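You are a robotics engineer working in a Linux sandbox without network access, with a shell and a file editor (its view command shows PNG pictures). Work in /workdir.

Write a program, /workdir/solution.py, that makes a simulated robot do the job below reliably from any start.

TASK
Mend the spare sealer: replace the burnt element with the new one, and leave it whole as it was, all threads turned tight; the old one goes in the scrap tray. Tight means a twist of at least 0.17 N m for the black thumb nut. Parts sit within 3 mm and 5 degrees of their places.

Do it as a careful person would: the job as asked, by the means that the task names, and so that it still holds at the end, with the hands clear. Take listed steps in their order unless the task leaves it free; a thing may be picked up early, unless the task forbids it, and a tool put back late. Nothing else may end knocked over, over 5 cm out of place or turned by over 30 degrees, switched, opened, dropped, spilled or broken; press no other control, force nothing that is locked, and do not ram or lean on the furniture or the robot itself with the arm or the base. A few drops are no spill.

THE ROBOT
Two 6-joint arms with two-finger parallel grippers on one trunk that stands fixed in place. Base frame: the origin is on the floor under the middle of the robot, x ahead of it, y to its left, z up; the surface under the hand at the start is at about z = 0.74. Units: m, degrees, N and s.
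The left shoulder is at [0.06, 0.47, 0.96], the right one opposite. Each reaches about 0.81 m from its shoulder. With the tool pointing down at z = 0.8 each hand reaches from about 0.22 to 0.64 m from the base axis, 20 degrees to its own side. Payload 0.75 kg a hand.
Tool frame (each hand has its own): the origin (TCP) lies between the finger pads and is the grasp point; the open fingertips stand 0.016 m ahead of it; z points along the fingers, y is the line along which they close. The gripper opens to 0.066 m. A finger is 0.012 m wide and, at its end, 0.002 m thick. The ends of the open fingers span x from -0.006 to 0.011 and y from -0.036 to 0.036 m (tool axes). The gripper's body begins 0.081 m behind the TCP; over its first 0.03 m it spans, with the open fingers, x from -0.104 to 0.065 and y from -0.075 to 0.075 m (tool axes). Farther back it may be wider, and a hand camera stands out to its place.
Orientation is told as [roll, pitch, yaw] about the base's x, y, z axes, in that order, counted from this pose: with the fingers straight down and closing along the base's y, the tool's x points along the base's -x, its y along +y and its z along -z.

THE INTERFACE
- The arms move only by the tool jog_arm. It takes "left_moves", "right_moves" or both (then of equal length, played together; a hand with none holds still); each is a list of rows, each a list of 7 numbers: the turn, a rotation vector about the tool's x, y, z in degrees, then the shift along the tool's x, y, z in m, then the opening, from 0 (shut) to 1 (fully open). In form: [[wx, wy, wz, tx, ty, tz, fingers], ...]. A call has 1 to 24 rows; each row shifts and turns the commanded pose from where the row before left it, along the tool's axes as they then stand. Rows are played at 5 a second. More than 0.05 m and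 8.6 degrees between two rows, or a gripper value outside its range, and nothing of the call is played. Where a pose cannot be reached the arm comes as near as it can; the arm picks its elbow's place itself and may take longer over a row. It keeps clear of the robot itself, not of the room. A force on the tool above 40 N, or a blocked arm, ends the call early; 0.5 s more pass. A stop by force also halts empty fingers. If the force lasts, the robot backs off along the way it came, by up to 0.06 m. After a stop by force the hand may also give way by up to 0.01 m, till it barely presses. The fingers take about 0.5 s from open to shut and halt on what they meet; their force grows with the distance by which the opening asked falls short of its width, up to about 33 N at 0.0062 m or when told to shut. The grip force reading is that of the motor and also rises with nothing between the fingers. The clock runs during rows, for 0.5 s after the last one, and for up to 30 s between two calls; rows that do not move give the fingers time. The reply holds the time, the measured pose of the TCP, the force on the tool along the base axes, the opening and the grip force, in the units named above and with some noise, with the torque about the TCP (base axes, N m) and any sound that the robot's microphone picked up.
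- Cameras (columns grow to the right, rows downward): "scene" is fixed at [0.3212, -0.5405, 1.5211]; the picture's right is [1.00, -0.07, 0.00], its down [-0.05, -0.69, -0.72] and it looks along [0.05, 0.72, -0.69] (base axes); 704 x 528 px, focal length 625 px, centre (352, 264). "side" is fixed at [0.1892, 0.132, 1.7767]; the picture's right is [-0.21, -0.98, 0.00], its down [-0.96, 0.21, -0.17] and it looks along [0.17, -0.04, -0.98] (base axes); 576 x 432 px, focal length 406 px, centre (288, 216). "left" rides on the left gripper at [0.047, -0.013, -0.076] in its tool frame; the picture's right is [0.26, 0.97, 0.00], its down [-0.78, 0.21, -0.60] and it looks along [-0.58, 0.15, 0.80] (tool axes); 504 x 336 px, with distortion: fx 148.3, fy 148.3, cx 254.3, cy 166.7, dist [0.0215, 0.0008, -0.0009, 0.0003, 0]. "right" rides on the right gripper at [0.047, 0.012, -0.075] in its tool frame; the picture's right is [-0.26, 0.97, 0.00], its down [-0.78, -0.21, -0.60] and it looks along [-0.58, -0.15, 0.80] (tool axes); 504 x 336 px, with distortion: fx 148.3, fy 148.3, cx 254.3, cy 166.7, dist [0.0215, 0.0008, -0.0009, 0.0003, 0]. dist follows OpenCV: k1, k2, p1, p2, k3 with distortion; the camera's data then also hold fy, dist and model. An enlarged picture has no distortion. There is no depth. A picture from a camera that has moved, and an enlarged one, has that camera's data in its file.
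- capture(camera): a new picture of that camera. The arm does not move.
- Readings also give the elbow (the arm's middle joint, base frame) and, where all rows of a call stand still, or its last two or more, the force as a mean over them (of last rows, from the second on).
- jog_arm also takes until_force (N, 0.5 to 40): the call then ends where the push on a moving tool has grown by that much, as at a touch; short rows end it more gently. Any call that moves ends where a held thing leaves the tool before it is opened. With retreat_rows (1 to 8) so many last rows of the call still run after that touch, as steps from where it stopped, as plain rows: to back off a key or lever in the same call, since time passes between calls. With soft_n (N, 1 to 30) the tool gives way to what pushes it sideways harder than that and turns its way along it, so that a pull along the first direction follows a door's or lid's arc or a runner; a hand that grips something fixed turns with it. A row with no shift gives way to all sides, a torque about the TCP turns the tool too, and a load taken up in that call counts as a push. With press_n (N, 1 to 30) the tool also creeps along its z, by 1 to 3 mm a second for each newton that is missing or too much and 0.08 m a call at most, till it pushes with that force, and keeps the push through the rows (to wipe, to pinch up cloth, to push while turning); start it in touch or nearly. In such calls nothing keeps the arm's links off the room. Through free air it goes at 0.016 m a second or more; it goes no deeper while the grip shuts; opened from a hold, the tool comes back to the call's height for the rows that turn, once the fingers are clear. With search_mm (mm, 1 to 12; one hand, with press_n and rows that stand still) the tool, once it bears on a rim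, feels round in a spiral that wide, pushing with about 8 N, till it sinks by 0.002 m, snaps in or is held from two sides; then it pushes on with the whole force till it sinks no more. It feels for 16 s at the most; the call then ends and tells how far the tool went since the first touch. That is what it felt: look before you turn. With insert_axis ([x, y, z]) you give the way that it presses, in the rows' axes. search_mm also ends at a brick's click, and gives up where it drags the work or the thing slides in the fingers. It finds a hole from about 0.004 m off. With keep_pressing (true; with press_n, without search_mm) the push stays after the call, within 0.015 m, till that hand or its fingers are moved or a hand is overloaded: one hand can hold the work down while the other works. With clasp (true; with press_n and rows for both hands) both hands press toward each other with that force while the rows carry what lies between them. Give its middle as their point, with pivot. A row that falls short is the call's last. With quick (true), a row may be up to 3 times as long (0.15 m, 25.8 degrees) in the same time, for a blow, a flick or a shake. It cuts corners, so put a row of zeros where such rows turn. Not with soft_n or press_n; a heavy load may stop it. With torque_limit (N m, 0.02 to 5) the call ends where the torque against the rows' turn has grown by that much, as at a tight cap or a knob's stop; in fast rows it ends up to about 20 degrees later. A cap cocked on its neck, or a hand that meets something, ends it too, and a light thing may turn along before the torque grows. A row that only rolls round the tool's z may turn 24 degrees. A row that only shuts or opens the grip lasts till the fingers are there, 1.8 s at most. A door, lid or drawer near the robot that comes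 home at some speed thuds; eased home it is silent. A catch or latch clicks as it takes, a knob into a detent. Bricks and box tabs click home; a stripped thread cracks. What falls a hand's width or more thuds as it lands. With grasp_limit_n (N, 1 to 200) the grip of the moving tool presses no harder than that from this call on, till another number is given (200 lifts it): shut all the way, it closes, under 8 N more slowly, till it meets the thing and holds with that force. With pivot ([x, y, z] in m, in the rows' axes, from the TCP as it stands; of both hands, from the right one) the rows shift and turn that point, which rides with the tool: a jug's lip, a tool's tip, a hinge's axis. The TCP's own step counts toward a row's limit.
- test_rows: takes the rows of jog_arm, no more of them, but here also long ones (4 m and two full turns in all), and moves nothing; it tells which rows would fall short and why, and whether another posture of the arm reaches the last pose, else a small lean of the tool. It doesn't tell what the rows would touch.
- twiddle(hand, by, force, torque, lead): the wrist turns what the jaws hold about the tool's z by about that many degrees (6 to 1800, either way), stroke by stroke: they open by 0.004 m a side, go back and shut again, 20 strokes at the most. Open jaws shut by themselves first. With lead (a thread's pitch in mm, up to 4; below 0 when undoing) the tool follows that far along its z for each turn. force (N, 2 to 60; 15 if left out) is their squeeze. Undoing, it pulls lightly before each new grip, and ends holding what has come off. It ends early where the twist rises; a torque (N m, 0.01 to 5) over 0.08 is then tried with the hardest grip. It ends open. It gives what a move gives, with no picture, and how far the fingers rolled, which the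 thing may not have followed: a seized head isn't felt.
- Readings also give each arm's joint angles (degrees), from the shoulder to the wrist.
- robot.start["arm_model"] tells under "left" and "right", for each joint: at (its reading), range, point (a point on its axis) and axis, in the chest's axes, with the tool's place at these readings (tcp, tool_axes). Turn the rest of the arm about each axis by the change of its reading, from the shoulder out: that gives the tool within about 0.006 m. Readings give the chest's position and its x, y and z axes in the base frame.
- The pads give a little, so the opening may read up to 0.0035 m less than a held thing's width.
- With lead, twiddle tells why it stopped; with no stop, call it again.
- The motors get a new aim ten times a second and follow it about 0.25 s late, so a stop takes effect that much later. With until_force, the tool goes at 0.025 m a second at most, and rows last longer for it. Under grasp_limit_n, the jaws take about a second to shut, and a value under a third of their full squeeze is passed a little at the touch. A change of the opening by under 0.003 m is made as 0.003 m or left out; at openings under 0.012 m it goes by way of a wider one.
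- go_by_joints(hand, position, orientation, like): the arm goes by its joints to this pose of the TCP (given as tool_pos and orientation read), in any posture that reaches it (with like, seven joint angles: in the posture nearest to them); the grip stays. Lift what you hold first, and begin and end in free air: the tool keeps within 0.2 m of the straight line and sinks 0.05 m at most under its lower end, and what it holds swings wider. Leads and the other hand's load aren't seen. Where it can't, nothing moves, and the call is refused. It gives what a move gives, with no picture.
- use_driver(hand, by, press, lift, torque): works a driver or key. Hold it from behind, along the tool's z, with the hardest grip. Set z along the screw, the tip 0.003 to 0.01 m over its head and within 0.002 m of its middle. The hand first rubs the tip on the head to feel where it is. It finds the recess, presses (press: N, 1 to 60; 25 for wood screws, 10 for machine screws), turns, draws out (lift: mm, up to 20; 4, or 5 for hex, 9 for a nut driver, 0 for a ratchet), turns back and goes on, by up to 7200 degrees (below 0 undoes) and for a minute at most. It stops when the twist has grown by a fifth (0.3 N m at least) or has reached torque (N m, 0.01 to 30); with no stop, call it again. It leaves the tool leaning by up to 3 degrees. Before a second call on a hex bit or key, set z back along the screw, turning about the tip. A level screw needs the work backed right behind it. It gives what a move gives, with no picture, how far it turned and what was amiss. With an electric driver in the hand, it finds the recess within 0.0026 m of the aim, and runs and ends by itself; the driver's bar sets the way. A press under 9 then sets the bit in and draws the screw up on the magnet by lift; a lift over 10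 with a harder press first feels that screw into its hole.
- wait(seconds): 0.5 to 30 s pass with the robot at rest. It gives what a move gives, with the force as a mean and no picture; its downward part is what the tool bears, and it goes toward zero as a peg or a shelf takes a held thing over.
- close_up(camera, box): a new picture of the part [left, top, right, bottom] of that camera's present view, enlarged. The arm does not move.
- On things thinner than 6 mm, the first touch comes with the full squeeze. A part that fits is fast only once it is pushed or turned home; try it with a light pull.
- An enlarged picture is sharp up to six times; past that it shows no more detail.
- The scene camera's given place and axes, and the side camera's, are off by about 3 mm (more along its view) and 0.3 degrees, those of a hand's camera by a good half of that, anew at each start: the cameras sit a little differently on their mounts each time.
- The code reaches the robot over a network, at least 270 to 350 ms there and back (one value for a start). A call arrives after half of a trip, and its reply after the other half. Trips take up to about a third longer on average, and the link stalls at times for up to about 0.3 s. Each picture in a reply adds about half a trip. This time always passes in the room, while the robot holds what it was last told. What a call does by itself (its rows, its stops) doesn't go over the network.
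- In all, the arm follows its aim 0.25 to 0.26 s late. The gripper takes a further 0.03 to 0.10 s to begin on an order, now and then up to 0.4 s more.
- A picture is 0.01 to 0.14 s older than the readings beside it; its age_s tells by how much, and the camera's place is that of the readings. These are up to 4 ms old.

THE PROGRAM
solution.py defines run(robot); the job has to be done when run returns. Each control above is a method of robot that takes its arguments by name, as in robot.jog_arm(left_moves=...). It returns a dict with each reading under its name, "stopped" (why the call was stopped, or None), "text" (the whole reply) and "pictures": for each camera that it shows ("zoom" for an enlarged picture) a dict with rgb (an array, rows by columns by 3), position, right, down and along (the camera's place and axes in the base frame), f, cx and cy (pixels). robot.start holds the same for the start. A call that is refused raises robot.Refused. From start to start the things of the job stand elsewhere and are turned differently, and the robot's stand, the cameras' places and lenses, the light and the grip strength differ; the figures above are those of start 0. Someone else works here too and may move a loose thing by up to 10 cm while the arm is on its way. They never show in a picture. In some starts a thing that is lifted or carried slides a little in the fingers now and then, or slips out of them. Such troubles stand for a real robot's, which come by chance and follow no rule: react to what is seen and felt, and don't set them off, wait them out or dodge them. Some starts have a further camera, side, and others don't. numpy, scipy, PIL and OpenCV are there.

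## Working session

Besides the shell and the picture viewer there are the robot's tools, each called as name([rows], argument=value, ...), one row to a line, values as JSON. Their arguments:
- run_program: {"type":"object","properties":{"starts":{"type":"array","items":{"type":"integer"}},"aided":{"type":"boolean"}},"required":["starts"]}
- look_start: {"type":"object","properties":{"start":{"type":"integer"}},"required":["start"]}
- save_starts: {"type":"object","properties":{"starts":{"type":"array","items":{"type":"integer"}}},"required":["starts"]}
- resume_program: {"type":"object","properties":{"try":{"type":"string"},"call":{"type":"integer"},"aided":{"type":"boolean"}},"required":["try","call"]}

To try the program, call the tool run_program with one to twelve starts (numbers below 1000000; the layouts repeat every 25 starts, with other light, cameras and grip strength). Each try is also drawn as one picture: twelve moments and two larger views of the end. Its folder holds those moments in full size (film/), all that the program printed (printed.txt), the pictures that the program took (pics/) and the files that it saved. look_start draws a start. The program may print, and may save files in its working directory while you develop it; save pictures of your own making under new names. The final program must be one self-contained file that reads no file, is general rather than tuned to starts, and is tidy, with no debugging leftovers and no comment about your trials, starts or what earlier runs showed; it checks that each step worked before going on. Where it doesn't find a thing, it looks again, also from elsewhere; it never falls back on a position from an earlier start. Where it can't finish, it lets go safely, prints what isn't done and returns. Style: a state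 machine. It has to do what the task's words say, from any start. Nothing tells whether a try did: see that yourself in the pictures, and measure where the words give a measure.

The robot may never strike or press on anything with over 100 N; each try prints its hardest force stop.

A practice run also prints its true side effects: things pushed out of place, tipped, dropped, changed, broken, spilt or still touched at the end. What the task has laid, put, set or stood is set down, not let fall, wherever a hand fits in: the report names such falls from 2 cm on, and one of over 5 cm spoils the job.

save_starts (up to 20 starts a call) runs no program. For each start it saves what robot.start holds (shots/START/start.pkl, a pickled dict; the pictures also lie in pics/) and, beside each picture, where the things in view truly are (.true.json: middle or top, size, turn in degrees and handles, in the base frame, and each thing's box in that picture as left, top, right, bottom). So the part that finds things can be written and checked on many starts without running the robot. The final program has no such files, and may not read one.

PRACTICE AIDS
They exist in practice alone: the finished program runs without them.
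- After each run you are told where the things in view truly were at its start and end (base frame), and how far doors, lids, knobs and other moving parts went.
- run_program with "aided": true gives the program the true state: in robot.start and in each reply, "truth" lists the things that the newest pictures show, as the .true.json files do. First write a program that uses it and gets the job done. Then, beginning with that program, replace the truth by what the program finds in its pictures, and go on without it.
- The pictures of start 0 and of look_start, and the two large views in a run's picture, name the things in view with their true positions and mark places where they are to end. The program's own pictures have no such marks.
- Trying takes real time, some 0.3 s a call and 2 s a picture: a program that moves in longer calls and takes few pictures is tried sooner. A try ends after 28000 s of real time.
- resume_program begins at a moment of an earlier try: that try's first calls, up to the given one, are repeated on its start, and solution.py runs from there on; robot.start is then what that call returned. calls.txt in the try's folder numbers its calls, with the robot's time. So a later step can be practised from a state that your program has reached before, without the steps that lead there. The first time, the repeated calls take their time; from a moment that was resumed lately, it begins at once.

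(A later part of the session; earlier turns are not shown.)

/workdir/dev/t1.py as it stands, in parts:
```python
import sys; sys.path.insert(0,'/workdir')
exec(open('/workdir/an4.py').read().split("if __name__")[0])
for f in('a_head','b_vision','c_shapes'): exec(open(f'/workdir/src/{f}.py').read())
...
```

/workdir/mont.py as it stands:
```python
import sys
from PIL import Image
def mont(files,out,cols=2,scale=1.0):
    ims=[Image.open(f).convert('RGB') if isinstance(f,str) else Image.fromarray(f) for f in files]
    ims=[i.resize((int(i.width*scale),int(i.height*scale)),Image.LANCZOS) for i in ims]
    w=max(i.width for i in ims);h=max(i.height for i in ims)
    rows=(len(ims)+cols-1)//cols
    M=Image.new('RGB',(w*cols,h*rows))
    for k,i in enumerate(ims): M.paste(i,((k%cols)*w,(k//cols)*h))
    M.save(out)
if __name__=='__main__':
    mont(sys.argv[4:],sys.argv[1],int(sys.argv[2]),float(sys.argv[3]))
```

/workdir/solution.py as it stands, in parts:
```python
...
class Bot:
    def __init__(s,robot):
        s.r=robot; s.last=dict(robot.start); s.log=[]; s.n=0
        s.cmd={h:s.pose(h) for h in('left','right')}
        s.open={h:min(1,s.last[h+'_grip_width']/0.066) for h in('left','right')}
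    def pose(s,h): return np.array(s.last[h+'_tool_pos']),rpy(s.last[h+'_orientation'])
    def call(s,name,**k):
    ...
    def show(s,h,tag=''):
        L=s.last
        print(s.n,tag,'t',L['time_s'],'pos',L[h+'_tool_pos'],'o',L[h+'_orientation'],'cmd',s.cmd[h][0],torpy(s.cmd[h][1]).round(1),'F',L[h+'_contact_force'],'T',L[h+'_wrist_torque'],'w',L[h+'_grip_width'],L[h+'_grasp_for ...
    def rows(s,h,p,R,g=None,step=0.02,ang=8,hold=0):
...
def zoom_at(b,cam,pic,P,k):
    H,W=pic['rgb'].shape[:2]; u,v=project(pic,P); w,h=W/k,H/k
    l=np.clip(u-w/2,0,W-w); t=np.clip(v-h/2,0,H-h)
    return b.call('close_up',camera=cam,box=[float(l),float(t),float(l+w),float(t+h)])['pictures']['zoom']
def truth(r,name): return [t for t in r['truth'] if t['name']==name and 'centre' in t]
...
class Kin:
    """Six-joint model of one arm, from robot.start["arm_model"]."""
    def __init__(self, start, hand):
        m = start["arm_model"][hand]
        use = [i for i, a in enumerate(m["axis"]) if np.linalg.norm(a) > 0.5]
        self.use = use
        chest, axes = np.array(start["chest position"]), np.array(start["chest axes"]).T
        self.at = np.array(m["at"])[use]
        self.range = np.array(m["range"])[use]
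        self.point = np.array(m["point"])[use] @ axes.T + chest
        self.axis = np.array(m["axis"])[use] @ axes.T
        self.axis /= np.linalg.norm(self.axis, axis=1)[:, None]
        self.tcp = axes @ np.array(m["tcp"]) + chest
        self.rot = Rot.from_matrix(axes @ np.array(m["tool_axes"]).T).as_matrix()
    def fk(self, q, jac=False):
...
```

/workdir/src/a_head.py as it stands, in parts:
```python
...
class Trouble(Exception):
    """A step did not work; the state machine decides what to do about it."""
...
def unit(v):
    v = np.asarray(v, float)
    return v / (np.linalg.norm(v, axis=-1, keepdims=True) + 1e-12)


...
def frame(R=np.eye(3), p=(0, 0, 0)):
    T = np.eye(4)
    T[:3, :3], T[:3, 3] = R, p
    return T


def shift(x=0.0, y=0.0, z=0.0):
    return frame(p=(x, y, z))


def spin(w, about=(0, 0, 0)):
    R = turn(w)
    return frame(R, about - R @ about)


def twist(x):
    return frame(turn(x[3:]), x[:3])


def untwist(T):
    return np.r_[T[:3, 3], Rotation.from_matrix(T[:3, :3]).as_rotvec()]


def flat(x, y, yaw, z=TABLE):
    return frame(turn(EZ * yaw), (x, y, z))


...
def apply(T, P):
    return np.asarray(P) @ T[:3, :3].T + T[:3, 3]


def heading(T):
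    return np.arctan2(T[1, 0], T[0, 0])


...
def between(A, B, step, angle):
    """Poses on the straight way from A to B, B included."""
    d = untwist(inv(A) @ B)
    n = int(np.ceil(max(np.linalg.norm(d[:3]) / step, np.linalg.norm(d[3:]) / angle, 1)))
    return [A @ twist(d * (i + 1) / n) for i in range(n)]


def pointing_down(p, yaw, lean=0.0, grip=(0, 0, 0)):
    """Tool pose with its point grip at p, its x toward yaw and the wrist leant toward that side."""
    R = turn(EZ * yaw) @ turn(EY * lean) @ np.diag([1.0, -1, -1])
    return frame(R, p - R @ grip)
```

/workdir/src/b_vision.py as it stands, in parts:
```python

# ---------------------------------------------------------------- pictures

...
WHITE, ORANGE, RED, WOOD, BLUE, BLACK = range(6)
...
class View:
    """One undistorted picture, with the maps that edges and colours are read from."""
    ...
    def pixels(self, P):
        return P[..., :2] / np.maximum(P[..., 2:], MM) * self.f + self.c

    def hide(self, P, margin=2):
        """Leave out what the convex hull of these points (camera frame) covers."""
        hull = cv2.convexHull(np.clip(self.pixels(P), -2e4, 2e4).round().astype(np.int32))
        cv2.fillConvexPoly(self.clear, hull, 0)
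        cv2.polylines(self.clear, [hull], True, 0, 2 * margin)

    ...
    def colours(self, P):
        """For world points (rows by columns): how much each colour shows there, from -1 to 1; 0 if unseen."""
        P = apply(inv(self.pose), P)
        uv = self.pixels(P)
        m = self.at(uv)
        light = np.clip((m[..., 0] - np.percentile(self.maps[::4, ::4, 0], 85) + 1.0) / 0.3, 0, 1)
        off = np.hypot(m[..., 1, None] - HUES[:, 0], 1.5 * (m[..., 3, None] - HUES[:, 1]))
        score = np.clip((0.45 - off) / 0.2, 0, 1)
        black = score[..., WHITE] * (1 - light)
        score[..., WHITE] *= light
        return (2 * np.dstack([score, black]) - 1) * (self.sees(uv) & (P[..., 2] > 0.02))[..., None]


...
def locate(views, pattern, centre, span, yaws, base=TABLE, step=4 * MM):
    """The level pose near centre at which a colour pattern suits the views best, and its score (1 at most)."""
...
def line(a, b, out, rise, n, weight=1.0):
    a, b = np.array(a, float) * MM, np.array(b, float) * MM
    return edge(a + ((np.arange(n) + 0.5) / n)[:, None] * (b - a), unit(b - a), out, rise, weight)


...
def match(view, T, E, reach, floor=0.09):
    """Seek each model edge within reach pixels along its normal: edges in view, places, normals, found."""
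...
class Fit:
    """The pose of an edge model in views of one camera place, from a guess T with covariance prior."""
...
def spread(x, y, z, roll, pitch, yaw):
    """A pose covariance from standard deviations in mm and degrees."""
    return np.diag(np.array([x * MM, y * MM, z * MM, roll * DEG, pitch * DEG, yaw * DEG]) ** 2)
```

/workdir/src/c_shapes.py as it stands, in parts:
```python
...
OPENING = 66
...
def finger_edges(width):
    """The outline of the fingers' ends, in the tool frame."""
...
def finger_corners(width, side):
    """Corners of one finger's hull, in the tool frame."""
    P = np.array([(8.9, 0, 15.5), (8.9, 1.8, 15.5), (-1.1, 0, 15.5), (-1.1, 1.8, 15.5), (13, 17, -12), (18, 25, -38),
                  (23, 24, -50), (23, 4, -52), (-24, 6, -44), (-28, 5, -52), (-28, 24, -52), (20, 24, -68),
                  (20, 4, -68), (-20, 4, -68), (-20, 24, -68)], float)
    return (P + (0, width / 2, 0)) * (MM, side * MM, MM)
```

View /tmp/a.png

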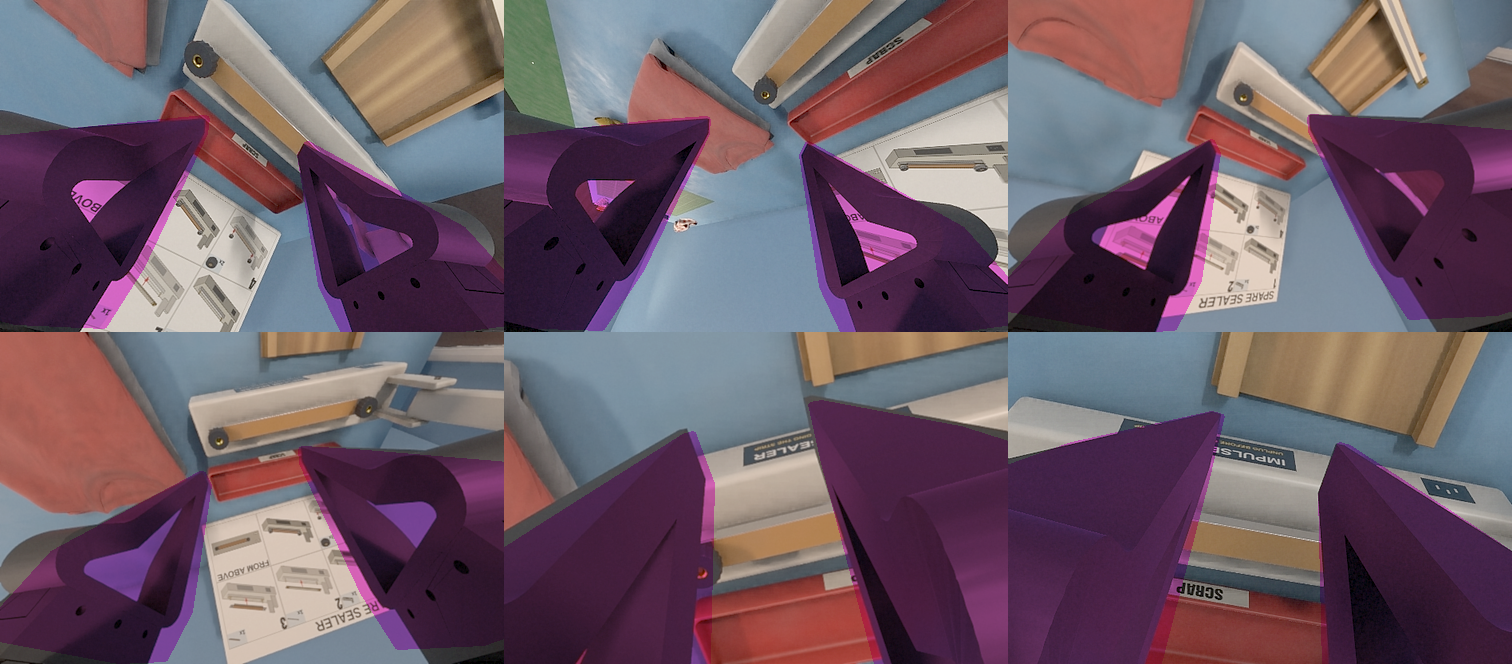

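```bash
cd /workdir/src && python3 - <<'E'
s=open('b_vision.py').read()
s=s.replace("""        black = score[..., WHITE] * (1 - light)
        score[..., WHITE] *= light
        return (2 * np.dstack([score, black]) - 1) *""","""        black = score[..., WHITE] * (1 - light)
        score[..., WHITE] *= light
        return np.dstack([(2 * score - 1) * (1 - black)[..., None], 2 * black - 1]) *""")
open('b_vision.py','w').write(s)
s=open('c_shapes.py').read()
s=s.replace("""(13, 17, -12), (18, 25, -38),
                  (23, 24, -50), (23, 4, -52), (-24, 6, -44), (-28, 5, -52), (-28, 24, -52), (20, 24, -68),
                  (20, 4, -68), (-20, 4, -68), (-20, 24, -68)], float)""","""(13, 17, -12), (20, 26, -38),
                  (25, 26, -48), (23, 6, -52), (-23, 6.5, -44), (-26, 9, -52), (-26, 24, -52), (24, 26, -68),
                  (20, 9, -68), (-20, 10, -68), (-20, 24, -68)], float)""")
open('c_shapes.py','w').write(s)
E
cat > d_arm.py <<'E'

# ---------------------------------------------------------------- the arms

class Chain:
    """The six joints of one arm; angles in radians."""

    def __init__(self, start, hand):
        model = start["arm_model"][hand]
        self.used = [i for i, a in enumerate(model["axis"]) if np.linalg.norm(a) > 0.5]
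        chest = frame(np.array(start["chest axes"]).T, start["chest position"])
        self.at = np.array(model["at"])[self.used] * DEG
        self.range = np.array(model["range"])[self.used] * DEG
        self.points = apply(chest, np.array(model["point"])[self.used])
        self.axes = unit(np.array(model["axis"])[self.used] @ chest[:3, :3].T)
        self.tool = chest @ frame(Rotation.from_matrix(np.array(model["tool_axes"]).T).as_matrix(), model["tcp"])
        self.shoulder = self.points[1]

    def links(self, q):
        T, axes, points = np.eye(4), [], []
        for axis, point, angle in zip(self.axes, self.points, q - self.at):
            axes.append(T[:3, :3] @ axis)
            points.append(apply(T, point))
            T = T @ spin(axis * angle, point)
        return T @ self.tool, np.array(axes), np.array(points)

    def pose(self, q):
        return self.links(q)[0]

    def solve(self, goal, q):
        """Joint angles near q for this pose, and whether they reach it."""
        for _ in range(30):
            T, axes, points = self.links(q)
            miss = np.r_[goal[:3, 3] - T[:3, 3], cv2.Rodrigues(goal[:3, :3] @ T[:3, :3].T)[0].ravel()]
            if np.abs(miss).max() < 2e-5:
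                return q, True
            J = np.vstack([np.cross(axes, T[:3, 3] - points).T, axes.T])
            d = np.linalg.solve(J.T @ J + 1e-6 * np.eye(6), J.T @ miss)
            q = q + d * min(1.0, 0.6 / np.abs(d).max())
        return q, False

    def posture(self, goal):
        """Joint angles for this pose with the elbow up and room to spare at every joint, or None."""
        wrist = apply(goal, -0.2 * EZ) - self.shoulder
        if np.linalg.norm(wrist) > 0.6:
            return None
        toward = np.arctan2(wrist[1], wrist[0])
        roll = (heading(goal) - toward) % (2 * np.pi) - np.pi
        up = np.sign(self.axes[0, 2])
        q, solved = self.solve(goal, np.array([up * toward, 0.5, 1.2, 0, 1.3, -up * roll]))
        roomy = (np.abs(q - self.range.mean(1)) < np.ptp(self.range, axis=1) / 2 - 5 * DEG).all()
        return q if solved and roomy and q[2] > 28 * DEG and q[4] > 12 * DEG else None


class Arm:
    """One arm. Poses are true ones: the readings corrected by what the hand's camera has shown.

    Friction lets each joint trail its command, so the command is led by that play in the joint's direction.
    """

    def __init__(self, link, hand):
        self.link, self.hand, self.side = link, hand, 1 if hand == "left" else -1
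        self.chain = Chain(link.state, hand)
        self.error = np.zeros(12)
        self.told_mount = inv(self.chain.tool) @ View(link.state["pictures"][hand]).pose
        self.mount = self.told_mount
        self.play = np.array([0.27, 0.8, 0.35, 0.13, 0.12, 0.3]) * DEG
        self.opening = self.width
        self.restart()

    def restart(self):
        """Take the commanded pose to be the measured one, as it is after a call that fell short."""
        self.aim = self.joints
        self.command = self.chain.pose(self.aim)
        self.lead, self.sag = np.zeros(6), np.zeros(6)

    def reading(self, name):
        return np.array(self.link.state[f"{self.hand}_{name}"])

    @property
    def width(self):
        return float(self.reading("grip_width")) / MM

    @property
    def joints(self):
        R = Rotation.from_euler("xyz", self.reading("orientation"), degrees=True).as_matrix() * (-1, 1, -1)
        return self.chain.solve(frame(R, self.reading("tool_pos")), self.reading("joint angles")[self.chain.used] * DEG)[0]

    def pose_at(self, q, error=None):
        error = self.error if error is None else error
        return self.chain.pose(q + error[:6]) @ twist(error[6:])

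    @property
    def pose(self):
        return self.pose_at(self.joints)

    def posture(self, T):
        q = self.chain.posture(T @ inv(twist(self.error[6:])) @ inv(self.chain.pose(self.aim)) @ self.chain.pose(self.aim))
        return None if q is None else q - self.error[:6]

    def joints_for(self, poses):
        path, q = [], self.aim + self.error[:6]
        for T in poses:
            q, solved = self.chain.solve(T @ inv(twist(self.error[6:])), q)
            if not solved:
                raise Trouble(f"the {self.hand} hand cannot reach there")
            path.append(q - self.error[:6])
        return path

    def row(self, q, opening):
        self.lead = np.clip(self.lead + 6 * (q - self.aim), -self.play, self.play)
        self.aim, self.opening = q, opening
        d = untwist(inv(self.command) @ self.chain.pose(q + self.lead + self.sag))
        w, t = (d[3:] / DEG).round(2), d[:3].round(4)
        self.command = self.command @ twist(np.r_[t, w * DEG])
        return [*w.tolist(), *t.tolist(), float(np.clip(opening / OPENING, 0, 1))]

    def play_rows(self, steps, **options):
        """Play (joints, opening in mm) steps; returns why the robot stopped early, if it did."""
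        for i in range(0, len(steps), 24):
            rows = [self.row(q, opening) for q, opening in steps[i:i + 24]]
            reply = self.link.call("jog_arm", **{self.hand + "_moves": rows}, **options)
            if reply["stopped"] or "out of reach" in reply["text"]:
                self.restart()
                return reply["stopped"] or "out of reach"
        return None

    def steps(self, poses, opening=None, hold=0):
        path = self.joints_for(poses)
        return [(q, self.opening if opening is None else opening) for q in path + path[-1:] * hold]

    def learn(self):
        """After a move through free air: put what it fell short by down to sag and play."""
        q = self.joints
        short, way = self.aim - q, self.lead / self.play
        total = self.lead + self.sag + short
        sure = np.abs(way) > 0.99
        self.sag += np.where(sure, 0.4, 0.2) * short
        self.play = np.clip(self.play + 0.1 * sure * way * short, 0.05 * DEG, 1.2 * DEG)
        self.aim, self.lead = q, total - self.sag
        excess = self.lead - np.clip(self.lead, -self.play - 0.2 * DEG, self.play + 0.2 * DEG)
        self.sag, self.lead = self.sag + excess, self.lead - excess

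    def move(self, *goals, opening=None, pace=20, hold=1, free=True):
        """Straight lines through the goals, pace mm a row."""
        poses = [self.pose_at(self.aim)]
        for T in goals:
            poses += between(poses[-1], T, pace * MM, 6 * DEG)
        stopped = self.play_rows(self.steps(poses[1:], opening, hold))
        if stopped:
            raise Trouble(f"the {self.hand} hand was stopped: {stopped}")
        if free:
            self.learn()

    def grip(self, opening, force=200):
        self.play_rows([(self.aim, opening)] * 2, grasp_limit_n=force)

    def settle(self, T, points=((0, 0, 0.012),), within=1.0, tries=5):
        """Correct until these points of the tool lie within so many mm of where T puts them (height counts half)."""
        for n in range(tries + 1):
            miss = np.linalg.norm((apply(self.pose, points) - apply(T, points)) * (1, 1, 0.5), axis=1).max() / MM
            if miss < within * (1 + 0.15 * n) or n == tries:
                return miss
            self.move(T, pace=5)

    def look(self, *details):
        """The hand camera's whole view, then one for each (world point, magnification)."""
        boxes = [np.array([0.0, 0, 504, 336])]
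        views = [self.view(boxes[0])]
        for point, power in details:
            size = boxes[0][2:] / power
            corner = np.clip(views[0].pixels(apply(inv(views[0].pose), point)) - size / 2, 0, boxes[0][2:] - size)
            views.append(self.view(np.r_[corner, corner + size]))
        return views

    def view(self, box):
        view = self.link.picture(self.hand, box)
        view.joints = self.chain.solve(view.pose @ inv(self.told_mount), self.joints)[0]
        view.pose = self.pose_at(view.joints) @ self.mount
        for side in (-1, 1):
            view.hide(apply(inv(self.mount), finger_corners(self.width, side)))
        return view

    def fit_mount(self):
        """Find the camera's true place on the hand from the outline of the fingertips."""
        T, cov = inv(self.told_mount), spread(2.5, 2.5, 2.5, 0.02, 0.02, 0.02)
        for opening in (20, OPENING):
            self.grip(opening)
            self.link.call("wait", seconds=0.5)
            view = self.link.picture(self.hand, (189, 110, 315, 194))
            fit = Fit([view], T, lambda eye: finger_edges(self.width), cov, reach=13)
            if fit.share < 0.6:
                return False
            T, cov = fit.T, fit.cov
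        self.mount = inv(T)
        return True


class Link:
    """The robot and its latest readings."""

    def __init__(self, robot):
        self.robot, self.state = robot, dict(robot.start)
        self.fixed = {name: pic["rgb"].shape[1::-1] for name, pic in robot.start["pictures"].items() if name not in HANDS}

    def call(self, control, **arguments):
        try:
            reply = getattr(self.robot, control)(**arguments)
        except self.robot.Refused as why:
            raise Trouble(f"{control} was refused: {why}")
        self.state.update(reply)
        return reply

    def picture(self, camera, box):
        return View(self.call("close_up", camera=camera, box=[float(v) for v in box])["pictures"]["zoom"])


class Bearings:
    """A Kalman filter on both arms' errors (joint offsets, and a drifting rest at the tool) and the sealer's place."""

    DRIFT = np.diag(spread(1.2, 1.2, 1.2, 0.3, 0.3, 0.3))
    LOOSE = np.array([15 * MM, 15 * MM, 4 * DEG]) ** 2

    def __init__(self, arms):
        self.arms, self.seen_at = arms, {}
        self.x = np.zeros(27)
        self.P = np.diag(np.r_[np.tile(np.r_[np.full(6, (2.5 * DEG) ** 2), self.DRIFT], 2), self.LOOSE])

    @property
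    def sealer(self):
        return flat(*self.x[24:])

    def move_sealer(self, T):
        self.x[24:] = T[0, 3], T[1, 3], heading(T)
        self.P[24:], self.P[:, 24:] = 0, 0
        self.P[24:, 24:] = np.diag(self.LOOSE)

    def expect(self, arm, q, x):
        """The sealer's pose in the camera, and how it changes with the state."""
        k = 12 * self.arms.index(arm)
        def pose(x):
            return inv(arm.pose_at(q, x[k:k + 12]) @ arm.mount) @ flat(*x[24:])
        T, H = pose(x), np.zeros((6, 27))
        for i in [*range(k, k + 12), 24, 25, 26]:
            H[:, i] = untwist(inv(T) @ pose(x + 1e-4 * np.eye(27)[i])) / 1e-4
        return T, H

    def sight(self, arm, views, model, guess=None):
        """Fit the sealer in these views of a hand's camera and learn from it; False if it is not there."""
        q, k = views[0].joints, 12 * self.arms.index(arm)
        keep = np.ones(27)
        keep[k + 6:k + 12] = 0.95 * np.exp(-np.linalg.norm(q - self.seen_at.get(arm.hand, q)) / (40 * DEG))
        x, P = self.x * keep, self.P * np.outer(keep, keep)
        P[k + 6:k + 12, k + 6:k + 12] += np.diag(self.DRIFT * (1 - keep[k + 6] ** 2))
        P[24:, 24:] += np.diag([0.3 * MM, 0.3 * MM, 0.1 * DEG]) ** 2
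        T, H = self.expect(arm, q, x)
        prior = 4 * H @ P @ H.T + spread(2, 2, 1, 0.3, 0.3, 0.5)
        if guess is None:
            fit = Fit(views, T, model, prior)
        else:
            fit = Fit(views, inv(views[0].pose) @ guess, model, prior, reach=13)
        if fit.share < 0.55 or fit.hits < 30:
            return False
        best = x
        for _ in range(3):
            T, H = self.expect(arm, q, best)
            gain = P @ H.T @ np.linalg.inv(H @ P @ H.T + 2 * fit.cov + spread(0.1, 0.1, 0.1, 0.05, 0.03, 0.03))
            best = x + gain @ (untwist(inv(T) @ fit.T) + H @ (best - x))
        self.x, self.P, self.seen_at[arm.hand] = best, P - gain @ H @ P, q
        for i, each in enumerate(self.arms):
            each.error = best[12 * i:12 * i + 12]
        for view in views:
            view.pose = arm.pose_at(q) @ arm.mount
        return True

E
sed -i 's/ @ inv(self.chain.pose(self.aim)) @ self.chain.pose(self.aim))/)/' d_arm.py
cd .. && cat > dev/debug.py <<'E'

# ---- development hooks
import pickle, time, os
np.set_printoptions(precision=2, suppress=True, linewidth=170)
DBG = dict(n=0, k=0, log=[], fits=[])
def say(*a): print(f"[{DBG['n']}]", *a)
_call = Link.call
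def call(self, control, **k):
    r = _call(self, control, **k); DBG['n'] += 1
    DBG['log'].append((DBG['n'], control, k, {a: b for a, b in r.items() if a not in ('pictures', 'text', 'truth')}))
    if r.get('stopped') or 'out of reach' in r['text'] or 'sound' in r['text']: say('  !!', r.get('stopped'), [l for l in r['text'].split('\n') if not l.startswith(('left_', 'right_', 'chest', 'time_s')) and 'joints allow' not in l])
    return r
Link.call = call
_picture = Link.picture
def picture(self, camera, box):
    v = _picture(self, camera, box); v.n = DBG['n']; v.camera = camera; v.told = v.pose.copy(); return v
Link.picture = picture
def overlay(v, T, E, img=None):
    img = (255 * (v.rgb / 255.) ** .75).astype(np.uint8) if img is None else img
    e, uv, n, ok = match(v, T, E, 2)
    p = v.pixels(apply(T, e[:, :3])); good = ok & (np.abs(((p - uv) * n).sum(1)) < 1)
    for a, m, g in zip(p, n, good):
        t = np.array([-m[1], m[0]]) * 1.2
        cv2.line(img, tuple(((a - t) * 16).astype(int).tolist()), tuple(((a + t) * 16).astype(int).tolist()), (0, 255, 0) if g else (255, 0, 255), 1, cv2.LINE_AA, 4)
    return img
_fit = Fit.__init__
def fit_init(self, views, T, model, prior, *a, **k):
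    _fit(self, views, T, model, prior, *a, **k); DBG['k'] += 1
    name = getattr(model, '__name__', 'm')
    DBG['fits'].append(dict(k=DBG['k'], name=name, n=[v.n for v in views], T0=T, T=self.T, prior=prior, share=self.share, hits=self.hits, pose=views[0].pose.copy(), clear=[cv2.imencode('.png', v.clear)[1] for v in views]))
    E = model(inv(self.T)[:3, 3]); im = np.hstack([cv2.resize(overlay(v, self.T, E), (504, 332)) for v in views])
    cv2.putText(im, f"{views[0].n} {name} {self.share:.2f} {self.hits:.0f}", (4, 14), 0, 0.5, (255, 255, 0), 1)
    cv2.imwrite(f"fit{DBG['k']:03d}_{views[0].n}.jpg", im[..., ::-1], [1, 88])
    DBG['last'] = self
Fit.__init__ = fit_init
def mmdeg(x): return np.r_[x[:3] / MM, x[3:] / DEG]
_sight = Bearings.sight
def sight(self, arm, views, model, guess=None):
    before = inv(self.sealer) @ arm.pose
    ok = _sight(self, arm, views, model, guess); f = DBG['last']; after = inv(self.sealer) @ arm.pose
    say('sight', arm.hand, ok, f'{f.share:.2f} {f.hits:.0f} corr', (after[:3, 3] - before[:3, 3]) / MM, untwist(after @ inv(before))[3:] / DEG, 'dq', arm.error[:6] / DEG, 'loc', mmdeg(arm.error[6:]), 'S', self.x[24:] / [MM, MM, DEG])
    return ok
Bearings.sight = sight
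_move = Arm.move
def move(self, *goals, **k):
    _move(self, *goals, **k)
    if DBG.get('moves'): say('  move', self.hand, 'miss', (apply(self.pose, (0, 0, .012)) - apply(goals[-1], (0, 0, .012))) / MM, untwist(self.pose @ inv(goals[-1]))[3:] / DEG, 'q', (self.aim / DEG).round(), 'play', self.play / DEG, 'sag', self.sag / DEG)
Arm.move = move
def dump(): pickle.dump((DBG['log'], DBG['fits']), open('log.pkl', 'wb'))
E
cat > dev/e9.py <<'E'
def viewpoint(arm, target, yaw, lean, distance):
    return pointing_down(target, yaw, lean, arm.mount[:3, 3] + distance * unit((-0.1, 0, 1)))
def park(arm):
    p = arm.pose[:3, 3]
    arm.move(pointing_down(np.array([0.24, p[1], max(p[2], 0.98)]), np.pi), pointing_down(np.array([0.24, 0.36 * arm.side, 1.02]), np.pi), pace=35)
def run(robot):
  try:
    DBG['moves'] = 1
    link = Link(robot); arms = [Arm(link, h) for h in HANDS]; B = Bearings(arms)
    for arm in arms: park(arm)
    views = [link.picture(c, (0, 0) + size) for c, size in link.fixed.items()]
    S, score = locate(views, whole_sealer_pattern, (0.45, 0), (0.22, 0.35), np.arange(-135, -44, 3) * DEG); say(score, S[:2, 3], heading(S) / DEG)
    B.move_sealer(S)
    for arm in arms:
        for k, (x, yaw, lean, d) in enumerate(((30, 0, 28, .24), (20, -25, 20, .18), (40, 25, 25, .18), (0, 0, 15, .17))):
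            S = B.sealer; T = viewpoint(arm, apply(S, (x * MM, 0, .05)), heading(S) - np.pi / 2 - arm.side * (20 + yaw) * DEG, lean * DEG, d)
            q = arm.posture(T); say('posture', None if q is None else q / DEG)
            if q is None: continue
            arm.move(T, pace=30)
            if k == 0: say('mount', arm.fit_mount(), mmdeg(untwist(arm.mount @ inv(arm.told_mount))))
            views = arm.look(); guess = None
            if k == 0:
                guess, score = locate(views, whole_sealer_pattern, S[:2, 3], (0.06, 0.06), heading(S) + np.arange(-12, 13, 2) * DEG); say('guess', score, mmdeg(untwist(inv(S) @ guess)))
            B.sight(arm, views, sealer_edges, guess)
        for i in range(6):
            say('settle', arm.settle(T @ shift(*np.random.normal(0, .003, 3)), within=0.8))
        if arm.side == 1:
            S = B.sealer
            T = viewpoint(arm, apply(S, (-.15, 0, .14)), heading(S) - np.pi / 2 + 10 * DEG, 55 * DEG, .27)
            if arm.posture(T) is not None:
                arm.move(T); views = arm.look((apply(S, (-.17, 0, .17)), 1.6)); B.sight(arm, views, sealer_edges)
                pickle.dump((inv(B.sealer) @ views[0].pose, [v.n for v in views]), open('side.pkl', 'wb'))
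        park(arm)
  finally: dump()
E
cat src/[a-d]_*.py dev/debug.py dev/e9.py > solution.py; python3 -c "exec(open('solution.py').read())"
```

```text
(no output)
```

run_program(starts=[0,4,11])

```text
start 0: the program crashed; ended at 65 s after 46 calls; force stops 0; side effects: none; picture: runs/011_start0/film.png
truly, at the start (base frame, m): spare sealer middle [0.456, 0.127, 0.796], turned -93.0 degrees; new element middle [0.263, 0.07, 0.758], turned -90.0 degrees; jaw cover middle [0.454, 0.102, 0.802], turned -93.0 degrees; black thumb nut middle [0.461, 0.202, 0.814], turned -93.0 degrees; black thumb nut middle [0.448, 0.002, 0.814], turned -93.0 degrees; scrap tray top [0.568, 0.077, 0.744], turned -90.0 degrees; spare sealer arm middle [0.468, 0.327, 0.985], turned to 115.0 degrees (shut 0.0, open 115.0); strip rest middle [0.307, 0.07, 0.748], turned -90.0 degrees; folded red t-shirt middle [0.448, -0.2, 0.771], turned -88.0 degrees; folded grey t-shirt middle [0.445, -0.196, 0.75], turned -91.0 degrees; scrap tray middle [0.568, 0.077, 0.753], turned -90.0 degrees; sealer leaflet middle [0.755, 0.056, 0.873], turned -82.0 degrees; yellow t-shirt middle [0.37, -0.44, 0.77], its own corners (two of the hem, then the upper outer ends) [[0.292, -0.42, 0.742], [0.359, -0.468, 0.744], [0.359, -0.526, 0.741], [0.314, -0.351, 0.741]], the middle of its top edge [0.469, -0.464, 0.749], 17% lying open
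truly, at the end (base frame, m): spare sealer middle [0.456, 0.127, 0.796], turned -93.0 degrees; new element middle [0.263, 0.07, 0.758], turned -90.0 degrees; jaw cover middle [0.454, 0.102, 0.802], turned -93.0 degrees; black thumb nut middle [0.461, 0.202, 0.814], turned -93.0 degrees; black thumb nut middle [0.448, 0.002, 0.814], turned -93.0 degrees; scrap tray top [0.568, 0.077, 0.744], turned -90.0 degrees; scrap tray middle [0.568, 0.077, 0.753], turned -90.0 degrees; strip rest middle [0.307, 0.07, 0.748], turned -90.0 degrees; spare sealer arm middle [0.468, 0.327, 0.985], turned to 115.0 degrees (shut 0.0, open 115.0); folded red t-shirt middle [0.448, -0.2, 0.771], turned -88.0 degrees; folded grey t-shirt middle [0.445, -0.196, 0.75], turned -91.0 degrees; sealer leaflet middle [0.755, 0.056, 0.873], turned -82.0 degrees
truly, parts that move: spare sealer arm turns from 0 (shut) to 115 (open) degrees: 115 at the start, 115 to 115 on the way, 115 at the end
 69. -14. 132. -63.  62. 108.] play [0.25 0.51 0.36 0.1  0.13 0.22] sag [ 0.11 -0.21  0.11 -0.14 -0.16  0.14]
[35] sight left False 0.92 24 corr [0. 0. 0.] [0. 0. 0.] dq [-0.18  1.14 -1.3   0.29  0.67 -1.09] loc [-0.12 -0.09  0.16  0.2  -0.09  0.03] S [457.1   99.43 -93.65]
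[36]   move left miss [ 0.87 -0.74  0.97] [-0.47 -0.61 -0.11] q [ 32. -29. 125.  -0.  83.  32.] play [0.25 0.48 0.35 0.11 0.17 0.21] sag [ 0.12 -0.07  0.08 -0.17  0.06  0.2 ]
[36] posture [ 62.26  43.2   49.96 -21.29  68.02  50.61]
[37]   move right miss [-1.66 -0.44 -6.21] [-0.99  0.23 -0.12] q [ 62.  44.  50. -22.  69.  51.] play [0.18 0.59 0.26 0.16 0.1  0.26] sag [ 0.16  0.23 -0.06 -0.24 -0.03  0.15]
[43] mount True [ 0.15  1.04  0.03  0.   -0.    0.  ]
[44] guess 0.6408552927513645 [11.21 12.74  0.    0.    0.    4.  ]
[44] sight right True 0.92 165 corr [ 2.28 -2.   -3.97] [-3.6   4.76 -1.55] dq [-1.56 -0.16  0.58  4.98 -3.2   0.4 ] loc [ 0.13 -0.24  0.05 -0.14  0.    0.01] S [462.1  107.43 -93.22]
[44] posture None
[44] posture [ 55.68  50.74  44.03 -11.08  63.73  13.78]
[45]   move right miss [-2.09 -0.34 -4.4 ] [-0.6   0.2  -0.18] q [ 56.  51.  44. -11.  64.  14.] play [0.21 0.56 0.27 0.2  0.07 0.31] sag [ 0.07  0.1  -0.09 -0.09 -0.14 -0.07]
[46] sight right True 0.84 120 corr [-1.07 -1.64 -0.3 ] [ 0.23 -0.11  0.06] dq [-1.31 -0.13  0.57  4.64 -3.17  0.78] loc [ 0.06  0.3   0.09 -0.1  -0.06 -0.03] S [462.05 107.71 -93.32]
[46] posture None
Traceback (most recent call last):
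  File "solution.py", line 689, in run
    say('settle', arm.settle(T @ shift(*np.random.normal(0, .003, 3)), within=0.8))
                  ~~~~~~~~~~^^^^^^^^^^^^^^^^^^^^^^^^^^^^^^^^^^^^^^^^^^^^^^^^^^^^^^
  File "solution.py", line 503, in settle
    self.move(T, pace=5)
    ~~~~~~~~~^^^^^^^^^^^
  File "solution.py", line 660, in move
    _move(self, *goals, **k)
    ~~~~~^^^^^^^^^^^^^^^^^^^
  File "solution.py", line 488, in move
    stopped = self.play_rows(self.steps(poses[1:], opening, hold))
                             ~~~~~~~~~~^^^^^^^^^^^^^^^^^^^^^^^^^^
  File "solution.py", line 468, in steps
    path = self.joints_for(poses)
  File "solution.py", line 445, in joints_for
    raise Trouble(f"the {self.hand} hand cannot reach there")
<run_path>.Trouble: the right hand cannot reach there

start 4: the program crashed; ended at 7 s after 4 calls; force stops 0; side effects: none; picture: runs/011_start4/film.png
truly, at the start (base frame, m): spare sealer middle [0.476, -0.075, 0.796], turned -80.0 degrees; new element middle [0.297, -0.095, 0.758], turned -89.0 degrees; jaw cover middle [0.48, -0.1, 0.802], turned -80.0 degrees; black thumb nut middle [0.463, -0.002, 0.814], turned -80.0 degrees; black thumb nut middle [0.497, -0.199, 0.814], turned -80.0 degrees; scrap tray top [0.593, -0.093, 0.744], turned -87.0 degrees; spare sealer arm middle [0.441, 0.122, 0.985], turned to 115.0 degrees (shut 0.0, open 115.0); strip rest middle [0.341, -0.095, 0.748], turned -89.0 degrees; folded red t-shirt middle [0.486, -0.375, 0.771], turned -86.0 degrees; folded grey t-shirt middle [0.483, -0.372, 0.75], turned -88.0 degrees; scrap tray middle [0.593, -0.093, 0.753], turned -87.0 degrees
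truly, at the end (base frame, m): spare sealer middle [0.476, -0.075, 0.796], turned -80.0 degrees; new element middle [0.297, -0.095, 0.758], turned -89.0 degrees; jaw cover middle [0.48, -0.1, 0.802], turned -80.0 degrees; black thumb nut middle [0.463, -0.002, 0.814], turned -80.0 degrees; black thumb nut middle [0.497, -0.199, 0.814], turned -80.0 degrees; scrap tray top [0.593, -0.093, 0.744], turned -87.0 degrees; spare sealer arm middle [0.441, 0.122, 0.985], turned to 115.0 degrees (shut 0.0, open 115.0); folded red t-shirt middle [0.486, -0.375, 0.771], turned -86.0 degrees; folded grey t-shirt middle [0.483, -0.372, 0.75], turned -88.0 degrees; strip rest middle [0.341, -0.095, 0.748], turned -89.0 degrees; yellow t-shirt middle [0.419, -0.618, 0.77], its own corners (two of the hem, then the upper outer ends) [[0.341, -0.601, 0.742], [0.41, -0.647, 0.744], [0.412, -0.704, 0.741], [0.36, -0.532, 0.741]], the middle of its top edge [0.519, -0.638, 0.749], 17% lying open
truly, parts that move: spare sealer arm turns from 0 (shut) to 115 (open) degrees: 115 at the start, 115 to 115 on the way, 115 at the end
[1]   move left miss [-2.31 -0.97  2.7 ] [-0.8  -0.9   0.09] q [ 32. -29. 124.   0.  83.  32.] play [0.31 0.68 0.31 0.15 0.15 0.34] sag [-0.14  0.5  -0.14 -0.08  0.12 -0.18]
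[2]   move right miss [-0.57 -0.5   0.6 ] [ 0.5 -0.6 -0.2] q [ 31. -29. 125.   0.  83.  31.] play [0.26 0.73 0.31 0.14 0.08 0.3 ] sag [ 0.06  0.3  -0.16 -0.05  0.18 -0.02]
[4] 0.6649287335284344 [ 0.48 -0.1 ] -78.0
[4] posture None
[4] posture None
[4] posture None
[4] posture None
Traceback (most recent call last):
  File "solution.py", line 689, in run
    say('settle', arm.settle(T @ shift(*np.random.normal(0, .003, 3)), within=0.8))
                  ~~~~~~~~~~^^^^^^^^^^^^^^^^^^^^^^^^^^^^^^^^^^^^^^^^^^^^^^^^^^^^^^
  File "solution.py", line 503, in settle
    self.move(T, pace=5)
    ~~~~~~~~~^^^^^^^^^^^
  File "solution.py", line 660, in move
    _move(self, *goals, **k)
    ~~~~~^^^^^^^^^^^^^^^^^^^
  File "solution.py", line 488, in move
    stopped = self.play_rows(self.steps(poses[1:], opening, hold))
                             ~~~~~~~~~~^^^^^^^^^^^^^^^^^^^^^^^^^^
  File "solution.py", line 468, in steps
    path = self.joints_for(poses)
  File "solution.py", line 445, in joints_for
    raise Trouble(f"the {self.hand} hand cannot reach there")
<run_path>.Trouble: the left hand cannot reach there

start 11: the program crashed; ended at 7 s after 4 calls; force stops 0; side effects: none; picture: runs/011_start11/film.png
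truly, at the start (base frame, m): spare sealer middle [0.467, -0.069, 0.796], turned -91.0 degrees; new element middle [0.288, -0.046, 0.758], turned -97.0 degrees; jaw cover middle [0.467, -0.094, 0.802], turned -91.0 degrees; black thumb nut middle [0.468, 0.006, 0.814], turned -91.0 degrees; black thumb nut middle [0.465, -0.194, 0.814], turned -91.0 degrees; scrap tray top [0.589, -0.103, 0.744], turned -94.0 degrees; spare sealer arm middle [0.471, 0.132, 0.985], turned to 115.0 degrees (shut 0.0, open 115.0); strip rest middle [0.332, -0.051, 0.748], turned -97.0 degrees; folded red t-shirt middle [0.446, -0.369, 0.771], turned -93.0 degrees; folded grey t-shirt middle [0.443, -0.365, 0.75], turned -96.0 degrees; scrap tray middle [0.589, -0.103, 0.753], turned -94.0 degrees; yellow t-shirt middle [0.348, -0.602, 0.77], its own corners (two of the hem, then the upper outer ends) [[0.273, -0.575, 0.742], [0.335, -0.629, 0.744], [0.33, -0.686, 0.741], [0.3, -0.509, 0.741]], the middle of its top edge [0.444, -0.634, 0.749], 17% lying open
truly, at the end (base frame, m): spare sealer middle [0.467, -0.069, 0.796], turned -91.0 degrees; new element middle [0.288, -0.046, 0.758], turned -97.0 degrees; jaw cover middle [0.467, -0.094, 0.802], turned -91.0 degrees; black thumb nut middle [0.468, 0.006, 0.814], turned -91.0 degrees; black thumb nut middle [0.465, -0.194, 0.814], turned -91.0 degrees; scrap tray top [0.589, -0.103, 0.744], turned -94.0 degrees; spare sealer arm middle [0.471, 0.132, 0.985], turned to 115.0 degrees (shut 0.0, open 115.0); folded red t-shirt middle [0.446, -0.369, 0.771], turned -93.0 degrees; folded grey t-shirt middle [0.443, -0.365, 0.75], turned -96.0 degrees; yellow t-shirt middle [0.348, -0.602, 0.77], its own corners (two of the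 hem, then the upper outer ends) [[0.273, -0.575, 0.742], [0.335, -0.629, 0.744], [0.33, -0.686, 0.741], [0.3, -0.509, 0.741]], the middle of its top edge [0.444, -0.634, 0.749], 17% lying open; strip rest middle [0.332, -0.051, 0.748], turned -97.0 degrees
truly, parts that move: spare sealer arm turns from 0 (shut) to 115 (open) degrees: 115 at the start, 115 to 115 on the way, 115 at the end
[1]   move left miss [-0.85  1.19  3.3 ] [-1.   -0.7   0.19] q [ 31. -29. 124.   1.  84.  31.] play [0.2  0.68 0.33 0.18 0.13 0.25] sag [ 0.26  0.47 -0.08 -0.25  0.05  0.21]
[2]   move right miss [-1.21 -0.45  1.2 ] [ 0.7  -0.9   0.21] q [ 31. -29. 125.   0.  83.  31.] play [0.26 0.69 0.29 0.14 0.18 0.27] sag [ 0.02  0.45 -0.23 -0.05  0.31  0.11]
[4] 0.7142172813415527 [ 0.47 -0.09] -90.0
[4] posture None
[4] posture None
[4] posture None
[4] posture None
Traceback (most recent call last):
  File "solution.py", line 689, in run
    say('settle', arm.settle(T @ shift(*np.random.normal(0, .003, 3)), within=0.8))
                  ~~~~~~~~~~^^^^^^^^^^^^^^^^^^^^^^^^^^^^^^^^^^^^^^^^^^^^^^^^^^^^^^
  File "solution.py", line 503, in settle
    self.move(T, pace=5)
    ~~~~~~~~~^^^^^^^^^^^
  File "solution.py", line 660, in move
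    _move(self, *goals, **k)
    ~~~~~^^^^^^^^^^^^^^^^^^^
  File "solution.py", line 488, in move
    stopped = self.play_rows(self.steps(poses[1:], opening, hold))
                             ~~~~~~~~~~^^^^^^^^^^^^^^^^^^^^^^^^^^
  File "solution.py", line 468, in steps
    path = self.joints_for(poses)
  File "solution.py", line 445, in joints_for
    raise Trouble(f"the {self.hand} hand cannot reach there")
<run_path>.Trouble: the left hand cannot reach there
```

```bash
cd /workdir && cut -c1-200 runs/011_start0/printed.txt | head -42; python3 mont.py /tmp/a.png 3 1 runs/011_start0/fit*.jpg
```

```text
[1]   move left miss [-2.87 -1.15  2.  ] [-0.7 -0.6 -0.2] q [ 32. -29. 125.   0.  83.  31.] play [0.31 0.69 0.31 0.13 0.1  0.32] sag [-0.16  0.43 -0.15 -0.06  0.07 -0.06]
[2]   move right miss [-1.23 -0.85  2.2 ] [ 1.2  -0.8  -0.19] q [ 31. -29. 125.   1.  83.  31.] play [0.21 0.67 0.3  0.19 0.17 0.25] sag [ 0.26  0.53 -0.21 -0.36  0.24  0.21]
[4] 0.7867928964120371 [0.45 0.1 ] -93.0
[4] posture [ 51.78  16.11  95.19 -18.52  45.29  39.1 ]
[5]   move left miss [ 0.34  2.44 -7.28] [0.96 0.68 0.32] q [ 52.  17.  95. -19.  46.  39.] play [0.32 0.61 0.31 0.13 0.15 0.31] sag [-0.1   0.1  -0.12 -0.04 -0.16 -0.08]
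[11] mount True [-2.1  -0.61  3.07  0.   -0.   -0.  ]
[12] guess 0.7200479507446289 [-0.21  3.99  0.    0.    0.    0.  ]
[12] sight left True 0.79 138 corr [ 3.46 -0.15 -2.48] [-0.18  1.18  0.35] dq [ 0.24  0.24 -0.02 -0.47  0.73 -0.3 ] loc [-0.03 -0.02 -0.01 -0.02  0.01  0.  ] S [452.77 104.06 -93.81]
[12] posture [ 49.9   30.46  78.62 -17.6   58.46  59.32]
[13]   move left miss [ 0.53  2.96 -5.02] [0.4  0.38 0.27] q [ 50.  31.  79. -18.  58.  59.] play [0.3  0.58 0.34 0.12 0.16 0.31] sag [ 0.01 -0.04 -0.24 -0.05 -0.12 -0.1 ]
[14] sight left True 0.80 114 corr [-2.48  0.35 -2.37] [ 0.12 -0.25 -0.21] dq [-0.12  1.1  -1.08 -0.23  0.49 -0.97] loc [-0.38  0.16  0.52 -0.   -0.01  0.06] S [457.77  99.76 -93.91]
[14] posture [43.95 26.13 87.17  3.44 41.38 -6.03]
[15]   move left miss [ 1.29  0.02 -3.55] [0.46 0.1  0.02] q [44. 27. 87.  3. 42. -6.] play [0.3  0.58 0.38 0.16 0.18 0.33] sag [ 0.01 -0.4  -0.04  0.1  -0.2  -0.18]
[16] sight left True 0.90 84 corr [1.77 0.2  1.23] [-0.33 -0.35  0.08] dq [-0.1   1.01 -1.11  0.07  0.73 -0.88] loc [-0.85 -0.42  0.11  0.09 -0.13 -0.1 ] S [456.37 100.67 -93.72]
[16] posture [43.5  30.59 78.88 -6.09 56.08 23.11]
[17]   move left miss [0.63 0.8  0.13] [ 0.05 -0.15  0.09] q [43. 31. 79. -6. 56. 23.] play [0.29 0.58 0.39 0.15 0.19 0.32] sag [ 0.03 -0.37 -0.08  0.18 -0.15 -0.23]
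[18] sight left True 0.69 92 corr [-1.17 -0.5  -0.3 ] [-0.08 -0.25 -0.29] dq [-0.18  1.14 -1.3   0.29  0.67 -1.09] loc [-0.12 -0.09  0.16  0.2  -0.09  0.03] S [457.1   99.43 -93.65]
[19]   move left miss [0.32 0.07 0.13] [ 0.09  0.15 -0.18] q [43. 31. 78. -6. 57. 23.] play [0.29 0.57 0.36 0.16 0.16 0.28] sag [ 0.05 -0.42  0.03  0.13 -0.27 -0.1 ]
[19] settle 0.33474598969491676
[20]   move left miss [-1.17 -1.32 -0.4 ] [ 0.19  0.11 -0.25] q [44. 31. 78. -7. 57. 24.] play [0.27 0.55 0.34 0.15 0.14 0.29] sag [-0.03 -0.49  0.13  0.14 -0.39 -0.07]
[21]   move left miss [ 0.13 -1.19 -0.1 ] [-0.29  0.2   0.22] q [44. 31. 77. -6. 57. 24.] play [0.26 0.55 0.37 0.15 0.14 0.28] sag [-0.02 -0.52  0.23  0.07 -0.41 -0.1 ]
[22]   move left miss [ 0.38 -0.04 -1.9 ] [-0.06 -0.    0.1 ] q [44. 31. 78. -7. 57. 24.] play [0.26 0.57 0.36 0.15 0.11 0.28] sag [-0.01 -0.59  0.19  0.07 -0.29 -0.12]
[22] settle 1.0207081743204802
[23]   move left miss [ 0.52  0.98 -1.86] [-0.08  0.22  0.07] q [43. 31. 78. -6. 56. 23.] play [0.24 0.58 0.35 0.13 0.11 0.26] sag [ 0.07 -0.64  0.15 -0.04 -0.26 -0.04]
[24]   move left miss [-0.88  0.37 -1.06] [0.41 0.13 0.11] q [44. 31. 78. -7. 57. 24.] play [0.23 0.6  0.34 0.1  0.08 0.23] sag [ 0.02 -0.7   0.19  0.07 -0.39 -0.16]
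[25]   move left miss [ 0.04 -0.31 -0.56] [-0.03  0.09  0.1 ] q [44. 31. 78. -6. 57. 24.] play [0.23 0.61 0.34 0.09 0.08 0.24] sag [ 0.02 -0.75  0.21  0.05 -0.41 -0.19]
[25] settle 0.4217930608387755
[26]   move left miss [0.82 0.2  1.95] [-0.05 -0.22 -0.27] q [44. 32. 78. -7. 56. 24.] play [0.24 0.63 0.33 0.09 0.08 0.27] sag [ 0.04 -0.67  0.22  0.06 -0.41 -0.06]
[27]   move left miss [ 0.71 -0.81  1.74] [-0.14 -0.19 -0.2 ] q [44. 32. 77. -7. 56. 24.] play [0.24 0.64 0.33 0.09 0.08 0.29] sag [ 0.04 -0.65  0.26  0.05 -0.41  0.03]
[28]   move left miss [0.06 0.15 0.13] [-0.02  0.09  0.3 ] q [44. 32. 78. -7. 56. 24.] play [0.24 0.63 0.34 0.09 0.08 0.27] sag [ 0.04 -0.66  0.29  0.05 -0.43 -0.08]
[28] settle 0.16938984556277928
[29]   move left miss [-1.16 -0.28 -3.04] [ 0.1   0.15 -0.27] q [44. 32. 77. -6. 57. 23.] play [0.24 0.63 0.37 0.08 0.11 0.25] sag [ 0.01 -0.69  0.18  0.02 -0.31 -0.01]
[30]   move left miss [ 0.59  0.33 -1.83] [ 0.02 -0.04 -0.07] q [44. 32. 77. -6. 57. 23.] play [0.24 0.65 0.38 0.08 0.14 0.26] sag [ 0.04 -0.75  0.14  0.03 -0.2   0.04]
[31]   move left miss [0.07 0.01 0.18] [-0.11  0.13  0.37] q [44. 32. 77. -6. 57. 24.] play [0.24 0.65 0.37 0.06 0.13 0.23] sag [ 0.05 -0.76  0.18 -0.01 -0.24 -0.08]
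[31] settle 0.112909811596195
[32]   move left miss [ 0.74 -0.07  0.82] [-0.19 -0.06 -0.13] q [44. 30. 79. -6. 56. 23.] play [0.25 0.64 0.38 0.08 0.12 0.2 ] sag [ 0.09 -0.74  0.19 -0.08 -0.2   0.03]
[32] settle 0.8480215037240431
[33]   move left miss [-0.86  1.79  5.34] [-0.93 -0.23 -0.12] q [ 69. -14. 132. -63.  62. 108.] play [0.25 0.51 0.36 0.1  0.13 0.22] sag [ 0.11 -0.21  0.11 -0.14 -0.16  0.14]
[35] sight left False 0.92 24 corr [0. 0. 0.] [0. 0. 0.] dq [-0.18  1.14 -1.3   0.29  0.67 -1.09] loc [-0.12 -0.09  0.16  0.2  -0.09  0.03] S [457.1   99.43 -93.65]
[36]   move left miss [ 0.87 -0.74  0.97] [-0.47 -0.61 -0.11] q [ 32. -29. 125.  -0.  83.  32.] play [0.25 0.48 0.35 0.11 0.17 0.21] sag [ 0.12 -0.07  0.08 -0.17  0.06  0.2 ]
[36] posture [ 62.26  43.2   49.96 -21.29  68.02  50.61]
[37]   move right miss [-1.66 -0.44 -6.21] [-0.99  0.23 -0.12] q [ 62.  44.  50. -22.  69.  51.] play [0.18 0.59 0.26 0.16 0.1  0.26] sag [ 0.16  0.23 -0.06 -0.24 -0.03  0.15]
```

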